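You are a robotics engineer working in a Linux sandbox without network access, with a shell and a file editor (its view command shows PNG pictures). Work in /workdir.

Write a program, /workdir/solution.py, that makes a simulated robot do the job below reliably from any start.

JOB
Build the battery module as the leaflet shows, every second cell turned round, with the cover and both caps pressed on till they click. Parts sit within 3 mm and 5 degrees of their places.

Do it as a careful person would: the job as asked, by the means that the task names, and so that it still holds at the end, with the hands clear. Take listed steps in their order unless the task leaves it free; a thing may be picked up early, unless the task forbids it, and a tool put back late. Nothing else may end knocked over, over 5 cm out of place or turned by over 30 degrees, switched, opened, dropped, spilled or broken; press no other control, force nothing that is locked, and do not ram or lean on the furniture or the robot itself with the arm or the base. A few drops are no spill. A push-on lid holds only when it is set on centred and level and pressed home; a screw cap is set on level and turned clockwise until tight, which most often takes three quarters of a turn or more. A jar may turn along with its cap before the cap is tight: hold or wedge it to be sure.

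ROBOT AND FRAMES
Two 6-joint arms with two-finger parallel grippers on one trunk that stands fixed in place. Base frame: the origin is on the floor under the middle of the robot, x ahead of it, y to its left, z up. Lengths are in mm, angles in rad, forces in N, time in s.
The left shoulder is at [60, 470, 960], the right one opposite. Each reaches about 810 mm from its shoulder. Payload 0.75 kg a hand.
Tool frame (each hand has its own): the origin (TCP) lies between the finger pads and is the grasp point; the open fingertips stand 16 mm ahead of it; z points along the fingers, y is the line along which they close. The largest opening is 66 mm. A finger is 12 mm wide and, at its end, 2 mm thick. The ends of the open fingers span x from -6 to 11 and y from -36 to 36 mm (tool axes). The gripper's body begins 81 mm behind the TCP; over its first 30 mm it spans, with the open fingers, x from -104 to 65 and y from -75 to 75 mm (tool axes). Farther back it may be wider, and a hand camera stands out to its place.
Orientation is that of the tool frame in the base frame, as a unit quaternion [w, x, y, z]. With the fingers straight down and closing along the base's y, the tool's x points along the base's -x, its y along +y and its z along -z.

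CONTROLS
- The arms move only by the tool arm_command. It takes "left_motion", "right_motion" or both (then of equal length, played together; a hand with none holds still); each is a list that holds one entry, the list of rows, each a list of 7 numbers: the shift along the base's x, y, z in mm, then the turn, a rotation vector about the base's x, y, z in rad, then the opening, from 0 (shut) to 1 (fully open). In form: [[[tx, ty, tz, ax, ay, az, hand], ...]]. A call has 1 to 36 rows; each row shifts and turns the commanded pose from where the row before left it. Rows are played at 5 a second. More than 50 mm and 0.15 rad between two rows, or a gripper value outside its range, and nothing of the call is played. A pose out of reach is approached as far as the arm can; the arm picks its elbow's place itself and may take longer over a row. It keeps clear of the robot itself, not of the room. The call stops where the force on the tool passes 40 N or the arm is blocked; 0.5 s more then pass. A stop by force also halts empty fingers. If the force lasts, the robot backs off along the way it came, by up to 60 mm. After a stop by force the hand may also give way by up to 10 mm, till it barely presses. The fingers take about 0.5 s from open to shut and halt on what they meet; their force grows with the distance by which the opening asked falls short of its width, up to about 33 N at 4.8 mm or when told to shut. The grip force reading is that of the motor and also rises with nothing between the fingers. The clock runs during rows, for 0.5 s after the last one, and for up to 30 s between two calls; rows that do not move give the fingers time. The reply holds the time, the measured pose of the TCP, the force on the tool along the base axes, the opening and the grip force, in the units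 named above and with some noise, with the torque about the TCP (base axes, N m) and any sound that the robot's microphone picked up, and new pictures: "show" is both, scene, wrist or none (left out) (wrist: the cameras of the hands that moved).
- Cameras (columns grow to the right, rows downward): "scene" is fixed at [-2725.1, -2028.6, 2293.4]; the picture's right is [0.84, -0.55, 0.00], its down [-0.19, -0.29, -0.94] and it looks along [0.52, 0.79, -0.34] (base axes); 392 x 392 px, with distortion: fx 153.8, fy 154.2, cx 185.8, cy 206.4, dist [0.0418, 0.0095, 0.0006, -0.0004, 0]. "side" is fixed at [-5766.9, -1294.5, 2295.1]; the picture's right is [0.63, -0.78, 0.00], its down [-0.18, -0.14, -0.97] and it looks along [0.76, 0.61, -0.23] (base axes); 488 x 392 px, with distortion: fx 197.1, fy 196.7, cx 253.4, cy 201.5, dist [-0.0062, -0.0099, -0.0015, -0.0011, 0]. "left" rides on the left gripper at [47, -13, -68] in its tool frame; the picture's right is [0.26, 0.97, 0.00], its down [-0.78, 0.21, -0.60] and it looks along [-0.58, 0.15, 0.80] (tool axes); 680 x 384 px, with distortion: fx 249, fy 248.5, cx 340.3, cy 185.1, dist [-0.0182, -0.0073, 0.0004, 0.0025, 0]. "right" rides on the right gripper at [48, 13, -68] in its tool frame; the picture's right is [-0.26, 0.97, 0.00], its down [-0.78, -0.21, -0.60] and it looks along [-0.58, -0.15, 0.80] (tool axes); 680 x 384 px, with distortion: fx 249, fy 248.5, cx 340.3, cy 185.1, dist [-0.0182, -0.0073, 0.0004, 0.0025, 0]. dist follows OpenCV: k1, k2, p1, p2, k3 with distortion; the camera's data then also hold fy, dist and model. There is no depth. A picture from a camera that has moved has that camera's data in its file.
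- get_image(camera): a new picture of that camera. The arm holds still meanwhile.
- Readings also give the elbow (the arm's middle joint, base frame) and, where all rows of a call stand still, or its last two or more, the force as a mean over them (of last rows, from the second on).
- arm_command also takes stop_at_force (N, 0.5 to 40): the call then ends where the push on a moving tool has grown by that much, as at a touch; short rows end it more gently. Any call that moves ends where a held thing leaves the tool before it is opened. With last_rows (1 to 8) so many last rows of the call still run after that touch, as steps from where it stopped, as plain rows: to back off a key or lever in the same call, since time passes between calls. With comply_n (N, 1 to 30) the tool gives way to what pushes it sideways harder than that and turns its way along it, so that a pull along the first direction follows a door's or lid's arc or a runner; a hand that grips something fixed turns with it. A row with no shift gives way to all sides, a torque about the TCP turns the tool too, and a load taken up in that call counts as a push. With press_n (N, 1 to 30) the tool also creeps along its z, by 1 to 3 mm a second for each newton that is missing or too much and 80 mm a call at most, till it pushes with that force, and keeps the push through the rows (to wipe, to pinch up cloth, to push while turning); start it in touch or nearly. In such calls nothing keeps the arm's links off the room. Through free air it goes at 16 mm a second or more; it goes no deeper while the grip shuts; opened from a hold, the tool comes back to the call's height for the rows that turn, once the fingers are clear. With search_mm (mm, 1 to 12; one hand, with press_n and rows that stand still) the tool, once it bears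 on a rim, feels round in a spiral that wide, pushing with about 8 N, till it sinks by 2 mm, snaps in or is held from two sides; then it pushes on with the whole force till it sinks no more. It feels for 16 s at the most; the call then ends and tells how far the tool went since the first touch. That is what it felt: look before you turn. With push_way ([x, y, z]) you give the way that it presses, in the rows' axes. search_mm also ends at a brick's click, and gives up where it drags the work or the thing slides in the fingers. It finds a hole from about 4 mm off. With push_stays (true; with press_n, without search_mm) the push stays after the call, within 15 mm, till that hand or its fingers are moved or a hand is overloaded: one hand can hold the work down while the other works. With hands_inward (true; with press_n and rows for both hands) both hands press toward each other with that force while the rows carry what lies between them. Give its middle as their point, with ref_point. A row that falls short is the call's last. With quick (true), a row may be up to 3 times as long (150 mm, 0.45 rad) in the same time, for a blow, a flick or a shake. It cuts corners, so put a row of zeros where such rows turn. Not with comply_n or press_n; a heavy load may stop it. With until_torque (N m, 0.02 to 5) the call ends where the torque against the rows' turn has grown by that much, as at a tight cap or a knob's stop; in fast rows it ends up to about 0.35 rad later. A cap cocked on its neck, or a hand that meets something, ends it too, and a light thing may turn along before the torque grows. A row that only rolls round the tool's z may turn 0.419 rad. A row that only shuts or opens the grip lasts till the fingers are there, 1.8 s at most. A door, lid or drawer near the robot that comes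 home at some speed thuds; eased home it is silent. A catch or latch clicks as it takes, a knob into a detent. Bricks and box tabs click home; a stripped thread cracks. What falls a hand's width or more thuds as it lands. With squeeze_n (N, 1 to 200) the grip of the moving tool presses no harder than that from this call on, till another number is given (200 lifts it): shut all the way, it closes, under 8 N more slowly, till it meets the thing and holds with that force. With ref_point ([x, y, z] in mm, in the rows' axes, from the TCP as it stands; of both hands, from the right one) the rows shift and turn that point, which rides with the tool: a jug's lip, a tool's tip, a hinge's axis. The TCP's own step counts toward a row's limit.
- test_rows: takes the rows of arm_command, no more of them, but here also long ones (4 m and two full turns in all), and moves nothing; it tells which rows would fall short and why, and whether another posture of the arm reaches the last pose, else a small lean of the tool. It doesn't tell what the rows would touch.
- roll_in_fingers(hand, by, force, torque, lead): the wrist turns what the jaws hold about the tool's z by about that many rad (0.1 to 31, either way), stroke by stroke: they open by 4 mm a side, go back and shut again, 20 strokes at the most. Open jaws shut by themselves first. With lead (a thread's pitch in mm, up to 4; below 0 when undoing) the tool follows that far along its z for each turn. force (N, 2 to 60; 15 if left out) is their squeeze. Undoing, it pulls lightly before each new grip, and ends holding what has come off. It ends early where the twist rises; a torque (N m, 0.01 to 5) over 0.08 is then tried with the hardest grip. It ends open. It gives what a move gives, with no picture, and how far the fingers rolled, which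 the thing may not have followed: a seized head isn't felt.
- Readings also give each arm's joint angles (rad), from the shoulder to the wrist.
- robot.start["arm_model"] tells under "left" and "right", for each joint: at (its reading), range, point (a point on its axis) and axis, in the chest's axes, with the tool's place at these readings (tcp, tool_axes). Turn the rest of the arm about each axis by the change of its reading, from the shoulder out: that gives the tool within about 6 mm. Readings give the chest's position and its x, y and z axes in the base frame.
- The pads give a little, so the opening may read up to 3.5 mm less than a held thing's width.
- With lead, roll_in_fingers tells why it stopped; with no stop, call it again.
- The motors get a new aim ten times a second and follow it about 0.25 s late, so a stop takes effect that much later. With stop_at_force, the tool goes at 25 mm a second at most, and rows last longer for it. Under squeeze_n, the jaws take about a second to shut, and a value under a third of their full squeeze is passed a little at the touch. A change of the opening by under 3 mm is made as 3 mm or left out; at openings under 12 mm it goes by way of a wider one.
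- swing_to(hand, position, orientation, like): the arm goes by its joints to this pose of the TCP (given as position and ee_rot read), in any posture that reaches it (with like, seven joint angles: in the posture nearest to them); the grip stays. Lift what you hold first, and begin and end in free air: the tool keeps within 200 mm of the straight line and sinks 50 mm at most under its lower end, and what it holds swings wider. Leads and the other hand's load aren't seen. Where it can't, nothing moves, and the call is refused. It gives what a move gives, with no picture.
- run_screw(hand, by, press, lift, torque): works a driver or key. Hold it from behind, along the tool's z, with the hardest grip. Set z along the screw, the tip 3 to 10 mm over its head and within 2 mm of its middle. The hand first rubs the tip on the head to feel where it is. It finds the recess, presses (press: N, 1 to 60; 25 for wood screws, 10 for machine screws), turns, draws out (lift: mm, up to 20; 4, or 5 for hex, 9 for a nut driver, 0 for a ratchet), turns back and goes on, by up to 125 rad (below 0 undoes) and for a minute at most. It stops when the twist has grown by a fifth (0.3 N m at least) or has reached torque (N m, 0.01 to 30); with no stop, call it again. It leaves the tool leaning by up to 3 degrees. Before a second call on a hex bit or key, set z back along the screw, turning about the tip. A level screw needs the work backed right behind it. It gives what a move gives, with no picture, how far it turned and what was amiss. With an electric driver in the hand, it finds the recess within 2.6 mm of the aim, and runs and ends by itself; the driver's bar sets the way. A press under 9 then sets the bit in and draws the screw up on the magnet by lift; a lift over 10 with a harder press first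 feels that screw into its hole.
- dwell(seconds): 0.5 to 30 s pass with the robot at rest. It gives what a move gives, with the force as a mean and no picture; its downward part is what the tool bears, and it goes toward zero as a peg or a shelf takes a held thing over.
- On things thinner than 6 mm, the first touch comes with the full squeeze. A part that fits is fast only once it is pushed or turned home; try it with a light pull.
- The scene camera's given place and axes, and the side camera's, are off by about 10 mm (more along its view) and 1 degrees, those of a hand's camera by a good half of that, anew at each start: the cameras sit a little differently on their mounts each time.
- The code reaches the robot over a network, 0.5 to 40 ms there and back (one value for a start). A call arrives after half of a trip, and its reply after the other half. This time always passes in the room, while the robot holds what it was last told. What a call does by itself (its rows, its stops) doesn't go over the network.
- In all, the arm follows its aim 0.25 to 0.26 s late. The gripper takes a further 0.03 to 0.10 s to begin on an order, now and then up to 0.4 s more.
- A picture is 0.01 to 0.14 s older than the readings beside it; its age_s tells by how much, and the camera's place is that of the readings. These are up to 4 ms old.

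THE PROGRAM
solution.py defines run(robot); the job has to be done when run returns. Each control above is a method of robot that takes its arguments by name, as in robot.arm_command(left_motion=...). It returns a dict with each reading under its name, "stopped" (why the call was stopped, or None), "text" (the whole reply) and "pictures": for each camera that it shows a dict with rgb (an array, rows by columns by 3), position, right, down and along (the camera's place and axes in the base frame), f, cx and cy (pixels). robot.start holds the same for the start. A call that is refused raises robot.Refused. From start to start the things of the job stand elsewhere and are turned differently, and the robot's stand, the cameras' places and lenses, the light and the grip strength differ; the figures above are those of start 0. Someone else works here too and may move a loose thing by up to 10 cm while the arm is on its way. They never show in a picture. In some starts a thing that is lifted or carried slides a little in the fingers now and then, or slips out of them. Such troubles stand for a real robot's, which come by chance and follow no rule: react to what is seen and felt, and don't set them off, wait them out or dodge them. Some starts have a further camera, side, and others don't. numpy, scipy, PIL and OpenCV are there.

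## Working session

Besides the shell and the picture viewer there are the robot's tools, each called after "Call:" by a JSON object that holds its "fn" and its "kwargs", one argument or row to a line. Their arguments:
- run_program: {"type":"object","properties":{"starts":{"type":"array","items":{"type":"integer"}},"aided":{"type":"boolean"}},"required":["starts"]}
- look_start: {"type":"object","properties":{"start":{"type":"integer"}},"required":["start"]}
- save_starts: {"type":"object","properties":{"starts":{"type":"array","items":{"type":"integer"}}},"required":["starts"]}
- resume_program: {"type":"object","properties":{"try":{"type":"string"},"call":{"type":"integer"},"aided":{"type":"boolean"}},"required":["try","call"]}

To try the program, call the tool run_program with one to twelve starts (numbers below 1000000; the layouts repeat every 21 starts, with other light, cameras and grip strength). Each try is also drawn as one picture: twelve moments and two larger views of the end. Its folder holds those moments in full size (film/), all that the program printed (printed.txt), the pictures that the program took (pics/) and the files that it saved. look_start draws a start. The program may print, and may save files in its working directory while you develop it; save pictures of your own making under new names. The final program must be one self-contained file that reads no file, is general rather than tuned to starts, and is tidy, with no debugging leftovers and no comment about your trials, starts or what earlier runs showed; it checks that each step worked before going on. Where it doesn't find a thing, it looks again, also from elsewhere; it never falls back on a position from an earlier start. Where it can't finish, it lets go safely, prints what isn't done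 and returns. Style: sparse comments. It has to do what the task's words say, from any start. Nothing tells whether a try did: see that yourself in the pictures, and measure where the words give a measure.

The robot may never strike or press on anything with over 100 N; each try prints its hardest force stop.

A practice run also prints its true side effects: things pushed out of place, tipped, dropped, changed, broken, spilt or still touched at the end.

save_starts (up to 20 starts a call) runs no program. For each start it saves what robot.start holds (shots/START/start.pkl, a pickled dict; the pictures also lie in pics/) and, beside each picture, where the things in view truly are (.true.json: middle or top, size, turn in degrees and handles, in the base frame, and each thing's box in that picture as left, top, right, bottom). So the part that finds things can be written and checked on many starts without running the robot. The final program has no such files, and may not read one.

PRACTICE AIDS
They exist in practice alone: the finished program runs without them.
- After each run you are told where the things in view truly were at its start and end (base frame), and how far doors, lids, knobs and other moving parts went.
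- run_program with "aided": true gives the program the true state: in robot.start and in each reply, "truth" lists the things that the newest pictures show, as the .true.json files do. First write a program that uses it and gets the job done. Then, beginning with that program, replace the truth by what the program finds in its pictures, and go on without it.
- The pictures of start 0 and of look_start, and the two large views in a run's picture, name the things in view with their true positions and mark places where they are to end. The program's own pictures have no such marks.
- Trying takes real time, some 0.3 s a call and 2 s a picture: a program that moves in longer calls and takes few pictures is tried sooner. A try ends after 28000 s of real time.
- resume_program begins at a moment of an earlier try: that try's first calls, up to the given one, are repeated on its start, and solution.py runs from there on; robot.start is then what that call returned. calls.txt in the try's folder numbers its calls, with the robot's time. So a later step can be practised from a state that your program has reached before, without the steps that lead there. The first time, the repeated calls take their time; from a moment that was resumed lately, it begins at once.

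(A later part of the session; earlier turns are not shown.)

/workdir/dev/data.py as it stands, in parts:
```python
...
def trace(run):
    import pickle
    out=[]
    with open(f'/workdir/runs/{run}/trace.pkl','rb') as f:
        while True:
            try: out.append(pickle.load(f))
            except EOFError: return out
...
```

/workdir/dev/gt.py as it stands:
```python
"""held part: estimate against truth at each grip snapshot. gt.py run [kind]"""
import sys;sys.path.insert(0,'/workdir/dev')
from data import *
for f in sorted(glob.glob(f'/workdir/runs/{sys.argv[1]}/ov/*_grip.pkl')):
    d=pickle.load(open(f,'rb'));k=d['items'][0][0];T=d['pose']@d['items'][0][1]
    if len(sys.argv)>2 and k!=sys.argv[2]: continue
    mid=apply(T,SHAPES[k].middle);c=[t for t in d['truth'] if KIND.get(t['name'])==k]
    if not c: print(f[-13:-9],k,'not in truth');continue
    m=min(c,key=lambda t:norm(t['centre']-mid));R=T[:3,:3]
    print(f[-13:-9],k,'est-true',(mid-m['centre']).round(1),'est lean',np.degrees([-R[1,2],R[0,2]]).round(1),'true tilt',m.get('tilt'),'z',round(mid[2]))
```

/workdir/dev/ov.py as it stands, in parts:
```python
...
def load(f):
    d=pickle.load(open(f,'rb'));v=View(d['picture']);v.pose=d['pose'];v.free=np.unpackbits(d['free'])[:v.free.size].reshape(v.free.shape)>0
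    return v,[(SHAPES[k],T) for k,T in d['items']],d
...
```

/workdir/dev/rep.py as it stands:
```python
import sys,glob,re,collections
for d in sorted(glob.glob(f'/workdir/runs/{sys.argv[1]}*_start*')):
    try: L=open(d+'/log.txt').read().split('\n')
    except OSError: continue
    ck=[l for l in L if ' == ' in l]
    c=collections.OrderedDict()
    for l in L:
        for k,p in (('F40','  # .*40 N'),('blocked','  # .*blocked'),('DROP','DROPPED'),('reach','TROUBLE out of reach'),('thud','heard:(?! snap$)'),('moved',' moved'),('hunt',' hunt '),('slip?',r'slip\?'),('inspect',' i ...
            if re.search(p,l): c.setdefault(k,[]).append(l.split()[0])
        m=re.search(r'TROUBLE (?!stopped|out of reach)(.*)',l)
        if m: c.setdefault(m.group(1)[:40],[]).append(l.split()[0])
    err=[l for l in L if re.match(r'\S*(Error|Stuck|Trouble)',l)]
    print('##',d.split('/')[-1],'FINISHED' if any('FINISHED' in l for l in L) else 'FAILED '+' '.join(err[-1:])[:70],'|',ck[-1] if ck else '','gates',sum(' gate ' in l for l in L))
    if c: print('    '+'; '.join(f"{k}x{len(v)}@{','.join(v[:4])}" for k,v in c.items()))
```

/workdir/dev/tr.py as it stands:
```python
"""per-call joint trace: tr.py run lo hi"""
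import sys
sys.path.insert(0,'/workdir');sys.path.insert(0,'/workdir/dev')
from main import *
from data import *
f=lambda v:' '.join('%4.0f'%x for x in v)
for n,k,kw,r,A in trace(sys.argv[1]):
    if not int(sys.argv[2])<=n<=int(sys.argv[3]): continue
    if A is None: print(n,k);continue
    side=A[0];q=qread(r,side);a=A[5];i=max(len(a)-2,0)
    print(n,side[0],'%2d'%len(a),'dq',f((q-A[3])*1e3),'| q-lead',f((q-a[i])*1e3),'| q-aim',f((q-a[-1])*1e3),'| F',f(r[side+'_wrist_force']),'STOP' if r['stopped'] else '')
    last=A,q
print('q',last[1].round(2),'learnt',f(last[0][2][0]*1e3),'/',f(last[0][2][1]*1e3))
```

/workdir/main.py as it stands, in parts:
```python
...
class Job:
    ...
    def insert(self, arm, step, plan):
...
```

Call:
{"fn": "run_program", "kwargs": {
  "starts": [42,43,44,45,46,48,49,52],
  "aided": true
}}

```text
start 42: the program ran to its end; ended at 528 s after 169 calls; force stops 10, the hardest at 40 N; side effects: pm cell2 is still touched; picture: runs/034_start42/film.png
truly, at the start (base frame, mm): slim prismatic cell middle [449.0, -65.0, 795.0], turned -32.0 degrees; slim prismatic cell middle [677.0, 109.0, 795.0], turned -117.0 degrees; slim prismatic cell middle [436.0, 177.0, 795.0], turned -96.0 degrees; slim prismatic cell middle [605.0, 213.0, 795.0], turned -159.0 degrees; cell separator middle [592.0, -257.0, 792.0], turned -115.0 degrees; push-on link middle [524.0, -452.0, 748.0], turned 65.0 degrees; cell separator middle [566.0, -311.0, 792.0], turned -115.0 degrees; cell separator middle [540.0, -366.0, 792.0], turned -115.0 degrees; push-on link middle [305.0, -344.0, 748.0], turned -25.0 degrees; module cover middle [780.0, -486.0, 765.0], turned 38.0 degrees; black terminal cap middle [532.0, 250.0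, 751.0], turned 69.0 degrees; red terminal cap middle [567.0, 347.0, 751.0], turned -137.0 degrees; module case middle [555.0, -100.0, 798.0], turned -90.0 degrees; separator stand middle [566.0, -311.0, 755.0], turned -115.0 degrees
truly, at the end (base frame, mm): slim prismatic cell middle [556.0, -50.0, 808.0], turned -90.0 degrees; slim prismatic cell middle [660.0, 96.0, 796.0], turned -118.0 degrees; slim prismatic cell middle [556.0, -116.0, 808.0], turned -90.0 degrees; cell separator middle [592.0, -257.0, 792.0], turned -115.0 degrees; push-on link middle [524.0, -452.0, 748.0], turned 65.0 degrees; cell separator middle [566.0, -311.0, 792.0], turned -115.0 degrees; push-on link middle [518.0, -602.0, 748.0], turned -163.0 degrees; cell separator middle [540.0, -366.0, 792.0], turned -115.0 degrees; push-on link middle [305.0, -344.0, 748.0], turned -25.0 degrees; module cover middle [780.0, -486.0, 765.0], turned 38.0 degrees; module case middle [555.0, -100.0, 798.0], turned -90.0 degrees; leaflet middle [873.0, -92.0, 873.0], turned -83.0 degrees; separator stand middle [566.0, -311.0, 755.0], turned -115.0 degrees
ise Stuck(step.name)
main.Stuck: cell 4

start 43: the program ran to its end; ended at 1367 s after 451 calls; force stops 0; side effects: none; picture: runs/034_start43/film.png
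truly, at the start (base frame, mm): slim prismatic cell middle [448.0, -62.0, 795.0], turned 31.0 degrees; slim prismatic cell middle [513.0, 94.0, 795.0], turned 57.0 degrees; slim prismatic cell middle [610.0, 181.0, 795.0], turned 83.0 degrees; slim prismatic cell middle [394.0, 146.0, 795.0], turned -175.0 degrees; cell separator middle [480.0, -228.0, 792.0], turned -93.0 degrees; push-on link middle [727.0, -321.0, 748.0], turned 35.0 degrees; cell separator middle [477.0, -288.0, 792.0], turned -93.0 degrees; push-on link middle [567.0, -427.0, 748.0], turned 78.0 degrees; cell separator middle [474.0, -348.0, 792.0], turned -93.0 degrees; push-on link middle [632.0, -469.0, 748.0], turned 59.0 degrees; module cover middle [698.0, -186.0, 765.0], turned 82.0 degrees; black terminal cap middle [644.0, 350.0, 751.0], turned 110.0 degrees; red terminal cap middle [589.0, 379.0, 751.0], turned 125.0 degrees; separator stand middle [477.0, -288.0, 755.0], turned -93.0 degrees; module case middle [555.0, -100.0, 798.0], turned -90.0 degrees
truly, at the end (base frame, mm): slim prismatic cell middle [554.0, -51.0, 808.0], turned -90.0 degrees; slim prismatic cell middle [554.0, -84.0, 808.0], turned 90.0 degrees; slim prismatic cell middle [554.0, -150.0, 808.0], turned 90.0 degrees; cell separator middle [554.0, -68.0, 819.0], turned -90.0 degrees; module cover middle [555.0, -101.0, 866.0], turned -90.0 degrees; black terminal cap middle [524.0, -51.0, 879.0], turned 23.0 degrees; red terminal cap middle [589.0, 379.0, 751.0], turned 125.0 degrees; module case middle [555.0, -101.0, 798.0], turned -90.0 degrees; separator stand middle [477.0, -289.0, 755.0], turned -94.0 degrees; leaflet middle [927.0, -93.0, 873.0], turned -90.0 degrees
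n.Stuck: the black cap does not go home

start 44: the program ran to its end; ended at 1464 s after 492 calls; force stops 0; side effects: none; picture: runs/034_start44/film.png
truly, at the start (base frame, mm): slim prismatic cell middle [291.0, -44.0, 795.0], turned -170.0 degrees; slim prismatic cell middle [414.0, 171.0, 795.0], turned 43.0 degrees; slim prismatic cell middle [615.0, 115.0, 795.0], turned -75.0 degrees; slim prismatic cell middle [495.0, 346.0, 795.0], turned 4.0 degrees; cell separator middle [399.0, -161.0, 792.0], turned -77.0 degrees; push-on link middle [591.0, -476.0, 748.0], turned 100.0 degrees; cell separator middle [412.0, -219.0, 792.0], turned -77.0 degrees; push-on link middle [314.0, -385.0, 748.0], turned -85.0 degrees; cell separator middle [425.0, -278.0, 792.0], turned -77.0 degrees; push-on link middle [380.0, -383.0, 748.0], turned -127.0 degrees; module cover middle [580.0, -231.0, 765.0], turned -55.0 degrees; black terminal cap middle [468.0, 482.0, 751.0], turned -20.0 degrees; red terminal cap middle [676.0, 283.0, 751.0], turned -38.0 degrees; module case middle [455.0, 0.0, 798.0], turned -90.0 degrees; separator stand middle [412.0, -219.0, 755.0], turned -77.0 degrees
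truly, at the end (base frame, mm): slim prismatic cell middle [454.0, -17.0, 808.0], turned -90.0 degrees; slim prismatic cell middle [454.0, -50.0, 808.0], turned 90.0 degrees; cell separator middle [454.0, -32.0, 819.0], turned 90.0 degrees; module cover middle [454.0, 0.0, 866.0], turned -90.0 degrees; black terminal cap middle [424.0, 49.0, 878.0], turned -162.0 degrees; red terminal cap middle [425.0, -50.0, 878.0], turned -70.0 degrees; separator stand middle [412.0, -221.0, 755.0], turned -77.0 degrees
finished

start 45: the program ran to its end; ended at 592 s after 193 calls; force stops 0; side effects: pm sheet1 is still touched; picture: runs/034_start45/film.png
truly, at the start (base frame, mm): slim prismatic cell middle [704.0, -183.0, 795.0], turned 41.0 degrees; slim prismatic cell middle [595.0, 159.0, 795.0], turned -161.0 degrees; slim prismatic cell middle [491.0, 113.0, 795.0], turned -170.0 degrees; slim prismatic cell middle [435.0, 243.0, 795.0], turned 31.0 degrees; cell separator middle [540.0, -314.0, 792.0], turned -80.0 degrees; push-on link middle [518.0, -537.0, 748.0], turned -90.0 degrees; cell separator middle [551.0, -373.0, 792.0], turned -80.0 degrees; push-on link middle [386.0, -331.0, 748.0], turned 18.0 degrees; cell separator middle [561.0, -432.0, 792.0], turned -80.0 degrees; push-on link middle [433.0, -460.0, 748.0], turned 56.0 degrees; module cover middle [760.0, -400.0, 765.0], turned -133.0 degrees; black terminal cap middle [524.0, 362.0, 751.0], turned 180.0 degrees; red terminal cap middle [560.0, 423.0, 751.0], turned 134.0 degrees; module case middle [555.0, -100.0, 798.0], turned -90.0 degrees; separator stand middle [551.0, -373.0, 755.0], turned -80.0 degrees
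truly, at the end (base frame, mm): slim prismatic cell middle [555.0, -150.0, 808.0], turned 90.0 degrees; slim prismatic cell middle [555.0, -83.0, 808.0], turned 90.0 degrees; slim prismatic cell middle [555.0, -116.0, 808.0], turned -90.0 degrees; slim prismatic cell middle [555.0, -50.0, 808.0], turned -90.0 degrees; cell separator middle [544.0, -313.0, 835.0], turned -80.0 degrees; push-on link middle [518.0, -537.0, 748.0], turned -90.0 degrees; cell separator middle [551.0, -373.0, 792.0], turned -80.0 degrees; push-on link middle [386.0, -331.0, 748.0], turned 18.0 degrees; cell separator middle [561.0, -432.0, 792.0], turned -80.0 degrees; push-on link middle [433.0, -460.0, 748.0], turned 56.0 degrees; module cover middle [760.0, -400.0, 765.0], turned -133.0 degrees; black terminal cap middle [524.0, 362.0, 751.0], turned 180.0 degrees; red terminal cap middle [560.0, 423.0, 751.0], turned 134.0 degrees; separator stand middle [551.0, -373.0, 755.0], turned -80.0 degrees; module case middle [555.0, -100.0, 798.0], turned -90.0 degrees
tuck(step.name)
main.Stuck: separator 1

start 46: the program ran to its end; ended at 1529 s after 491 calls; force stops 1, the hardest at 40 N; side effects: none; picture: runs/034_start46/film.png
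truly, at the start (base frame, mm): slim prismatic cell middle [349.0, -73.0, 795.0], turned 22.0 degrees; slim prismatic cell middle [560.0, 134.0, 795.0], turned -2.0 degrees; slim prismatic cell middle [362.0, 105.0, 795.0], turned 27.0 degrees; slim prismatic cell middle [480.0, 248.0, 795.0], turned -3.0 degrees; cell separator middle [448.0, -280.0, 792.0], turned -83.0 degrees; push-on link middle [742.0, -471.0, 748.0], turned 155.0 degrees; cell separator middle [455.0, -339.0, 792.0], turned -83.0 degrees; push-on link middle [411.0, -167.0, 748.0], turned 173.0 degrees; cell separator middle [463.0, -399.0, 792.0], turned -83.0 degrees; push-on link middle [664.0, -485.0, 748.0], turned -168.0 degrees; module cover middle [644.0, -346.0, 765.0], turned 101.0 degrees; black terminal cap middle [416.0, 285.0, 751.0], turned 76.0 degrees; red terminal cap middle [470.0, 380.0, 751.0], turned 176.0 degrees; module case middle [505.0, -100.0, 798.0], turned -90.0 degrees; separator stand middle [455.0, -339.0, 755.0], turned -83.0 degrees
truly, at the end (base frame, mm): slim prismatic cell middle [504.0, -51.0, 808.0], turned -90.0 degrees; slim prismatic cell middle [504.0, -150.0, 808.0], turned 90.0 degrees; slim prismatic cell middle [504.0, -118.0, 808.0], turned -90.0 degrees; slim prismatic cell middle [504.0, -85.0, 808.0], turned 90.0 degrees; cell separator middle [504.0, -67.0, 819.0], turned 90.0 degrees; cell separator middle [505.0, -133.0, 819.0], turned 90.0 degrees; module cover middle [504.0, -101.0, 866.0], turned -90.0 degrees; black terminal cap middle [474.0, -51.0, 878.0], turned -74.0 degrees; red terminal cap middle [475.0, -150.0, 878.0], turned 25.0 degrees; separator stand middle [455.0, -340.0, 755.0], turned -83.0 degrees
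finished

start 48: the program ran to its end; ended at 976 s after 332 calls; force stops 0; side effects: pm link2 is still touched; picture: runs/034_start48/film.png
truly, at the start (base frame, mm): slim prismatic cell middle [379.0, 79.0, 795.0], turned -81.0 degrees; slim prismatic cell middle [630.0, 182.0, 795.0], turned -167.0 degrees; slim prismatic cell middle [455.0, 163.0, 795.0], turned -94.0 degrees; slim prismatic cell middle [430.0, 288.0, 795.0], turned 143.0 degrees; cell separator middle [481.0, -250.0, 792.0], turned -85.0 degrees; push-on link middle [405.0, -199.0, 748.0], turned 81.0 degrees; cell separator middle [485.0, -310.0, 792.0], turned -85.0 degrees; push-on link middle [619.0, -138.0, 748.0], turned 29.0 degrees; push-on link middle [286.0, -272.0, 748.0], turned 138.0 degrees; module cover middle [653.0, -334.0, 765.0], turned 73.0 degrees; black terminal cap middle [567.0, 310.0, 751.0], turned 166.0 degrees; red terminal cap middle [535.0, 388.0, 751.0], turned -124.0 degrees; module case middle [505.0, -50.0, 798.0], turned -90.0 degrees; separator stand middle [485.0, -310.0, 755.0], turned -85.0 degrees
truly, at the end (base frame, mm): slim prismatic cell middle [505.0, -66.0, 808.0], turned -90.0 degrees; slim prismatic cell middle [504.0, -99.0, 808.0], turned 90.0 degrees; slim prismatic cell middle [504.0, -33.0, 808.0], turned 90.0 degrees; slim prismatic cell middle [504.0, 0.0, 808.0], turned -90.0 degrees; cell separator middle [503.0, -17.0, 819.0], turned -90.0 degrees; push-on link middle [534.0, -84.0, 860.0], turned -91.0 degrees; cell separator middle [505.0, -51.0, 819.0], turned -90.0 degrees; push-on link middle [473.0, -51.0, 891.0], turned 56.0 degrees; cell separator middle [506.0, -84.0, 819.0], turned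 90.0 degrees; push-on link middle [533.0, -16.0, 860.0], turned 90.0 degrees; module case middle [504.0, -50.0, 798.0], turned -90.0 degrees; separator stand middle [485.0, -310.0, 755.0], turned -85.0 degrees; leaflet middle [863.0, -157.0, 873.0], turned -89.0 degrees
e Stuck(step.name)
main.Stuck: link 2-3

start 49: the program ran to its end; ended at 1249 s after 433 calls; force stops 0; side effects: none; picture: runs/034_start49/film.png
truly, at the start (base frame, mm): slim prismatic cell middle [607.0, -171.0, 795.0], turned 125.0 degrees; slim prismatic cell middle [475.0, -2.0, 795.0], turned -68.0 degrees; slim prismatic cell middle [532.0, 97.0, 795.0], turned -163.0 degrees; slim prismatic cell middle [358.0, 110.0, 795.0], turned -114.0 degrees; cell separator middle [430.0, -389.0, 792.0], turned -111.0 degrees; push-on link middle [272.0, -323.0, 748.0], turned 166.0 degrees; cell separator middle [409.0, -445.0, 792.0], turned -111.0 degrees; push-on link middle [302.0, -240.0, 748.0], turned -130.0 degrees; cell separator middle [388.0, -502.0, 792.0], turned -111.0 degrees; push-on link middle [557.0, -314.0, 748.0], turned -24.0 degrees; module cover middle [582.0, -525.0, 765.0], turned -50.0 degrees; black terminal cap middle [389.0, 268.0, 751.0], turned -88.0 degrees; module case middle [455.0, -200.0, 798.0], turned -90.0 degrees; separator stand middle [409.0, -445.0, 755.0], turned -111.0 degrees
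truly, at the end (base frame, mm): slim prismatic cell middle [455.0, -217.0, 808.0], turned -90.0 degrees; slim prismatic cell middle [454.0, -151.0, 808.0], turned -90.0 degrees; slim prismatic cell middle [454.0, -250.0, 808.0], turned 90.0 degrees; slim prismatic cell middle [454.0, -184.0, 808.0], turned 90.0 degrees; module cover middle [455.0, -200.0, 866.0], turned -90.0 degrees; black terminal cap middle [425.0, -151.0, 878.0], turned 130.0 degrees; red terminal cap middle [425.0, -250.0, 878.0], turned 42.0 degrees; separator stand middle [409.0, -446.0, 755.0], turned -111.0 degrees; module case middle [455.0, -200.0, 798.0], turned -90.0 degrees
finished

start 52: the program ran to its end; ended at 1167 s after 399 calls; force stops 0; side effects: none; picture: runs/034_start52/film.png
truly, at the start (base frame, mm): slim prismatic cell middle [501.0, 123.0, 795.0], turned -8.0 degrees; slim prismatic cell middle [621.0, 133.0, 795.0], turned -9.0 degrees; slim prismatic cell middle [625.0, 215.0, 795.0], turned -91.0 degrees; slim prismatic cell middle [465.0, 273.0, 795.0], turned 53.0 degrees; cell separator middle [533.0, -227.0, 792.0], turned -99.0 degrees; push-on link middle [502.0, -35.0, 748.0], turned 71.0 degrees; cell separator middle [524.0, -287.0, 792.0], turned -99.0 degrees; push-on link middle [655.0, -172.0, 748.0], turned -142.0 degrees; cell separator middle [514.0, -346.0, 792.0], turned -99.0 degrees; push-on link middle [545.0, -443.0, 748.0], turned 177.0 degrees; module cover middle [754.0, -366.0, 765.0], turned 158.0 degrees; black terminal cap middle [521.0, 395.0, 751.0], turned 176.0 degrees; red terminal cap middle [478.0, 361.0, 751.0], turned -82.0 degrees
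truly, at the end (base frame, mm): slim prismatic cell middle [604.0, -67.0, 808.0], turned -90.0 degrees; slim prismatic cell middle [606.0, -100.0, 808.0], turned 90.0 degrees; slim prismatic cell middle [604.0, -34.0, 808.0], turned 90.0 degrees; slim prismatic cell middle [604.0, 0.0, 808.0], turned -90.0 degrees; cell separator middle [608.0, -18.0, 834.0], turned -90.0 degrees; push-on link middle [502.0, -35.0, 748.0], turned 71.0 degrees; cell separator middle [610.0, -51.0, 834.0], turned -90.0 degrees; push-on link middle [655.0, -172.0, 748.0], turned -142.0 degrees; cell separator middle [515.0, -346.0, 792.0], turned -99.0 degrees; push-on link middle [545.0, -443.0, 748.0], turned 177.0 degrees; module cover middle [754.0, -366.0, 765.0], turned 158.0 degrees; black terminal cap middle [521.0, 395.0, 751.0], turned 176.0 degrees; red terminal cap middle [478.0, 361.0, 751.0], turned -82.0 degrees; module case middle [605.0, -50.0, 798.0], turned -90.0 degrees; leaflet middle [869.0, -37.0, 873.0], turned -88.0 degrees; separator stand middle [524.0, -287.0, 755.0], turned -99.0 degrees
 found")
main.Stuck: no separator found
```

```bash
cd /workdir; cp -r src /tmp/src_034; python3 dev/rep.py 034
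```

```text
## 034_start42 FAILED main.Stuck: cell 4 | 167 == cell 4 t=524 cpu=52 299MB gates 10
    setdownx2@64,106; F40x10@150,153,155,157
## 034_start43 FAILED main.Stuck: the black cap does not go home | 424 == black cap t=1305 cpu=101 334MB gates 26
    inspectx5@49,277,306,336; setdownx4@62,102,141,351
## 034_start44 FINISHED | 471 == red cap t=1413 cpu=109 269MB gates 29
    setdownx1@119; slip?x4@154,292,329,364; inspectx12@172,197,201,243; movedx1@319; huntx1@413
## 034_start45 FAILED main.Stuck: separator 1 | 193 == separator 1 t=592 cpu=57 304MB gates 12
    setdownx4@33,76,123,159; reachx1@42; no way to place the separatorx9@193,193,193,193
## 034_start46 FINISHED | 475 == red cap t=1486 cpu=100 303MB gates 27
    slip?x3@84,335,342; setdownx2@86,128; inspectx12@178,180,200,202; huntx14@365,365,367,371; F40x1@443; thudx1@443
## 034_start48 FAILED main.Stuck: link 2-3 | 332 == above t=976 cpu=81 290MB gates 21
    setdownx2@83,137; inspectx3@219,280,316; slip?x6@323,325,326,328; the link does not show in the fingersx10@323,324,325,326
## 034_start49 FINISHED | 420 == red cap t=1216 cpu=105 331MB gates 25
    inspectx7@47,264,290,317; setdownx3@97,143,396; slip?x3@141,181,360; huntx1@348
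## 034_start52 FAILED main.Stuck: no separator found | 372 == separator 3 t=1057 cpu=95 303MB gates 31
    the cell does not show clearlyx1@28; setdownx4@40,79,130,248; the cell does not go inx1@210; slip?x5@216,273,297,311; huntx14@374,376,376,378
```

```bash
cd /workdir; awk '$1>=137 && $1<=158' runs/034_start42/log.txt | grep -v '  #' | cut -c1-130; python3 dev/tr.py 034_start42 148 157; python3 - <<'E'
import sys;sys.path.insert(0,'/workdir/dev')
from data import *
for n,k,kw,r,A in trace('034_start42'):
    if n in(150,153,155): print([l for l in r['text'].split('\n') if 'stopped' in l][0][:40],A[3].round(2));print(((A[5][:13]-A[3])*1e3).round().astype(int).T[1:5])
E
```

```text
137 gate 18 (0.0 0.0) True [-2.0 -1.1 4.0 | -0.2 -0.0 -0.3] [-0.6 0.0 -6.1 | 0.3 -0.5 -0.3]
137 end [-0.5 0.0 11.9 | 0.3 -0.5 -0.3] (-3.8 -5.7 -6.5)
141 placed 0.36 0.40 0.01 0.19 true (0.0 0.5 0.0)
141 == cell 2 t=458 cpu=41 299MB
141 == cell 4 t=458 cpu=41 299MB
141 pick cell 4 left (684.4 128.8 740.0) cost 9.0 0 0 8 30 False tilt 45 28.00 over 3.6 q2 0.92
148 at pick [-0.3 -0.3 -0.6 | -0.0 0.6 0.1]
149 width 27.80 [-0.4 -0.4 -0.5 | -0.0 0.6 0.1]
149 draw in [2, 30, 2, 35] aside 0.00 (1.0 0.9) (0.6 1.7)
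150 TROUBLE stopped in row 18 (left hand): the force on the tool passed its limit at 40 N (the readings are from
150 == cell 4 t=489 cpu=43 299MB
150 draw in [2, 30, 2, 35] aside 0.00 (1.0 0.9) (0.6 1.7)
153 TROUBLE stopped in row 4 (left hand): the force on the tool passed its limit at 40 N (the readings are from 
153 == cell 4 t=500 cpu=44 299MB
153 draw in [2, 30, 2, 34] aside 0.00 (1.0 0.9) (0.6 1.7)
155 TROUBLE stopped in row 10 (left hand): the force on the tool passed its limit at 40 N (the readings are from
155 == cell 4 t=504 cpu=45 299MB
155 draw in [2, 30, 2, 34] aside 0.00 (1.0 1.0) (0.6 1.7)
157 TROUBLE stopped in row 6 (left hand): the force on the tool passed its limit at 40 N (the readings are from 
157 == cell 4 t=508 cpu=46 299MB
157 draw in [2, 30, 2, 34] aside 0.00 (1.0 1.0) (0.6 1.7)
148 l  4 dq   -0    0   -1   -5   14    3 | q-lead   -0   39   -5   -3    3    2 | q-aim   -0   39   -5   -3    7    2 | F   -0   -1   -2 
149 l  6 dq   -0   -0   -0   -1    1   -0 | q-lead   -1   39   -5   -3    8    2 | q-aim   -1   39   -5   -3    8    2 | F   -1    0    0 
150 l 36 dq   -6   -5   12    9  -10  -10 | q-lead    3   97  -10   -7    8    8 | q-aim    3   97  -10   -7    8    8 | F   -2    0   -1 STOP
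151 swing_to
152 l 36 dq   -7  -11   18   19    1  -12 | q-lead    2   89   -2    1   14    2 | q-aim    2   89   -2    1   14    2 | F   14   -8  -13 
153 l 36 dq   -0   -3   10  -12  -11    9 | q-lead  113  295 -425 -385  178  460 | q-aim  119  302 -439 -407  182  486 | F  -12    7   -2 STOP
154 swing_to
155 l 36 dq   -3   -2    6   12   -6  -16 | q-lead   71  232 -295 -218  139  261 | q-aim   76  239 -310 -234  144  279 | F   -3    1   -1 STOP
156 swing_to
157 l 36 dq   -2   -2    5   -2   -4    5 | q-lead   93  264 -362 -302  162  362 | q-aim   98  271 -377 -322  166  385 | F   -4    3   -1 STOP
q [-0.57  0.96  0.96  0.15  0.42 -0.31] learnt   -0   -0    2    1    0   -1 /    1    1   -2    3   -3   -1
stopped in row 18 (left hand): the force [-0.55  0.98  0.91  0.14  0.45 -0.29]
[[-50 -50 -50 -87 -87 -87 -49 -49 -49 -90 -90 -90 -51]
 [  0   0   0  -8  -8  -8   5   5   5  -3  -3  -3  10]
 [  0   0   0   0   0   0   5   5   5   6   6   6   7]
 [-25 -25 -25  -4  -4  -4 -23 -23 -23  -6  -6  -6 -26]]
stopped in row 4 (left hand): the force  [-0.56  0.96  0.94  0.17  0.44 -0.32]
[[ -93  -97 -100 -104 -109 -113 -118 -123 -128 -133 -138 -143 -149]
 [  17   25   32   41   49   59   68   78   88   98  109  120  132]
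 [   2    5    9   13   17   22   27   32   37   43   49   56   63]
 [ -32  -35  -39  -43  -46  -51  -55  -59  -64  -68  -73  -78  -83]]
stopped in row 10 (left hand): the force [-0.56  0.96  0.95  0.14  0.43 -0.29]
[[ -50  -50  -50  -86  -86  -86  -88  -91  -94  -97 -101 -104 -108]
 [   0    0    0   -8   -8   -8    5   11   17   23   30   37   45]
 [  11   11   11   18   18   18   21   23   26   29   32   35   39]
 [ -25  -25  -25   -5   -5   -5  -22  -24  -27  -30  -33  -36  -40]]
```

```bash
cd /workdir; awk '$1>=262 && $1<=374' runs/034_start52/log.txt | grep -v -e '  #' -e 'at pick' -e '==' -e ' grip ' | cut -c1-130 | head -60; python3 dev/gt.py 034_start52 separator
```

```text
266 gate 95 (0.0 0.0) True [-0.7 -0.2 2.6 | -0.2 -0.2 -0.2] [-0.4 0.0 -6.2 | 0.4 -0.6 0.1]
270 gate 56 (0.0 0.0) True [-1.6 -0.2 4.2 | 0.1 -0.1 0.1] [-1.1 0.3 -4.2 | 0.2 -0.6 0.1]
272 gate 18 (0.0 0.0) True [-1.5 -0.6 3.0 | -0.1 -0.1 -0.0] [-0.6 -0.3 -2.8 | -0.1 -0.4 -0.3]
273 slip? 0.52 0.63
281 gate 18 (0.5 0.0) False [-0.4 -1.8 2.6 | 0.1 -0.2 0.3] [0.4 -1.7 -3.7 | -0.1 -0.6 -0.0]
281 end [-0.1 -1.1 14.2 | 1.2 -0.6 -0.0] (3.4 4.7 -4.1)
285 placed 0.27 1.04 0.00 0.38 true (1.0 -0.5 0.0)
285 pick separator 1 right (529.5 -230.1 746.0) cost 3.9 0 0 8 30 True tilt 65 3 over 0.0 q2 1.93
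294 width 1.80 [-0.4 1.2 0.7 | 0.2 0.3 0.0]
295 place separator 1 (602.2 -19.8 772.8) cost 1.6 14 True over 0.0 q2 0.81
297 slip? 0.85 0.95
306 gate 76.50 (0.0 0.0) False [-0.5 -2.2 2.9 | -0.3 -0.6 -0.0] [-0.5 -1.4 -5.6 | 0.2 -0.8 0.1]
310 gate 36 (0.0 0.0) True [-0.2 -1.3 4.1 | -0.7 0.3 -0.2] [0.0 -0.1 -1.9 | -0.5 0.0 -0.4]
311 slip? 0.86 0.94
316 gate 36 (0.0 0.5) True [0.1 -0.6 3.7 | -0.3 0.1 0.0] [2.4 0.2 -4.2 | 0.1 -0.7 0.1]
317 end [1.4 -1.2 16.4 | -0.4 -0.1 0.1] (3.2 6.0 1.3)
322 placed 0.53 0.53 0.02 0.10 true (3.0 -1.0 -1.0)
322 pick separator 2 right (519.6 -289.1 746.0) cost 2.8 0 0 8 30 True tilt 55 3 over 0.0 q2 2.08
333 width 1.80 [-0.2 0.2 0.8 | -0.4 0.3 -0.1]
334 place separator 2 (602.4 -52.6 773.0) cost 1.1 8 True over 0.0 q2 0.90
340 gate 76.50 (0.0 0.0) True [1.2 -1.0 3.6 | 0.1 0.0 0.3] [1.7 -0.5 -1.3 | 0.7 -0.1 0.5]
344 gate 76.50 (-0.5 0.5) True [-1.3 0.5 4.3 | -0.2 -0.3 -0.0] [-0.2 -0.5 -1.0 | 0.5 -0.6 0.4]
352 gate 76.50 (-0.5 -1.0) True [-1.9 -1.7 3.0 | -0.4 0.2 0.3] [-1.8 -0.4 -1.5 | 0.2 0.1 0.4]
353 slip? 0.90 0.97
358 gate 76.50 (0.5 1.5) True [-1.0 1.0 1.5 | 0.4 -0.1 0.3] [2.5 1.9 -17.4 | 1.6 -1.2 0.4]
367 gate 36 (0.0 0.0) False [-0.3 -0.3 6.9 | 0.0 -0.0 0.1] [1.6 0.0 -6.2 | 0.6 -0.6 0.3]
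368 end [-5.0 -1.6 19.7 | -0.8 0.8 0.2] (5.6 3.4 2.1)
372 placed 0.39 1.63 0.03 -0.05 true (5.0 -1.0 -1.0)
374 hunt separator (580.0 -355.0) True
0295 separator est-true [-3.4 -2.5  0.3] est lean [-0.1 -0.6] true tilt 0 z 833
0297 separator est-true [ 2.4 -2.4 -8.3] est lean [ 0.3 -5.1] true tilt 0 z 907
0311 separator est-true [  3.6  -2.7 -12.5] est lean [ 0.8 -3.1] true tilt 5 z 856
0334 separator est-true [-4.1 -2.2  0.7] est lean [-0.1 -0.7] true tilt 0 z 833
0336 separator est-true [-3.2 -3.8  0.6] est lean [-0.4  0. ] true tilt 0 z 917
0341 separator est-true [-2.5 -3.1  0.5] est lean [-0.9  0. ] true tilt 1 z 900
0345 separator est-true [-2.5 -3.  -0.2] est lean [-0.5  0.1] true tilt 0 z 906
0353 separator est-true [ 2.1 -2.3 -6.6] est lean [ 0.2 -6.4] true tilt 0 z 892
```

```bash
cd /workdir; python3 - <<'E'
from PIL import Image
import glob,pickle
fs=[sorted(glob.glob(f'/workdir/runs/034_start52/ov/{n:04d}_*.jpg'))[0] for n in (297,372)]
ims=[Image.open(f) for f in fs];W,H=ims[0].size
o=Image.new('RGB',(W,H*2))
for i,m in enumerate(ims): o.paste(m,(0,i*H))
o.save('/tmp/m.png')
for f in sorted(glob.glob('/workdir/runs/034_start52/ov/03[2-9]*.pkl')):
    print(f[-14:-4],[(t['centre'],t['foot_top_z'],t.get('tilt')) for t in pickle.load(open(f,'rb'))['truth'] if 'cell sep' in t['name'] and t['centre'][0]>580]) if f[-14:-10] in ('0322','0372','0374','0399') or '372' in f or '322' in f or '376' in f else 0
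E
```

```text
v/0322_see [([608.0, -18.0, 834.0], [772.0, 896.0], 28)]
v/0372_see [([608.0, -18.0, 834.0], [772.0, 896.0], 28), ([610.0, -51.0, 834.0], [772.0, 895.0], 27)]
v/0376_see [([608.0, -18.0, 834.0], [772.0, 896.0], 28), ([610.0, -51.0, 834.0], [772.0, 895.0], 27)]
```

View /tmp/m.png

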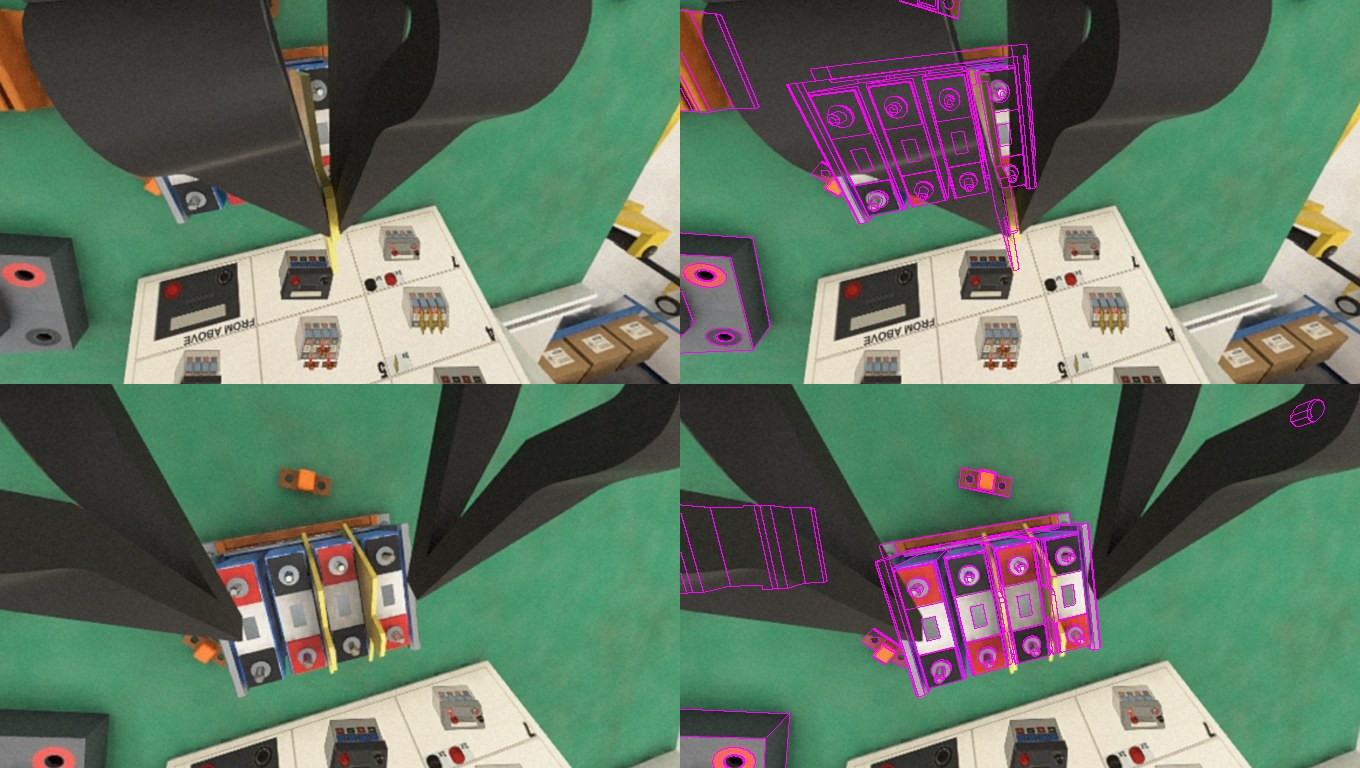

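```bash
cd /workdir; ls; wc -l src/*.py; ls dev runs | head -120
```

```text
__pycache__
dev
main.py
pics
runs
shots
solution.py
src
start0
   163 src/a_geometry.py
   150 src/b_shapes.py
   262 src/c_vision.py
    99 src/d_search.py
   231 src/e_arm.py
   224 src/f_world.py
   335 src/g_plan.py
    60 src/h_steps.py
   415 src/i_job.py
  1939 total
dev:
__pycache__
arm0.py
ba.py
ba2.py
build.py
bundle.py
c2.py
cam13.pkl
cam15.pkl
colstat.py
crop.py
data.py
ed.py
edges.py
fingerfit.py
gt.py
kd.pkl
kin.py
lay.py
mkset.py
models.py
mont.py
obj.pkl
ov.py
par.pkl
rep.py
shapefit.py
shim.py
sol_std.py
t_grip.py
t_plan.py
t_rel.py
t_survey.py
tr.py
vis.py

runs:
002_start1
003_start7
004_start1
005_start6
006_start13
006_start15
008_start20
009_start10
009_start14
009_start19
009_start4
009_start8
009_start9
010_start3
011_start4
011_start8
012_start14
012_start2
012_start7
013_start7
014_start4
015_start13
015_start4
015_start8
016_start8
017_start8
018_start8
019_start8
020_start8
021_start8
022_start8
023_start8
024_start8
025_start8
026_start8
027_start8
028_start21
028_start22
028_start23
028_start24
028_start25
028_start26
029_start22
030_start22
031_start22
032_start22
032_start25
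032_start30
032_start31
033_start22
033_start25
033_start30
033_start31
034_start42
034_start43
034_start44
034_start45
034_start46
034_start48
034_start49
034_start52
```

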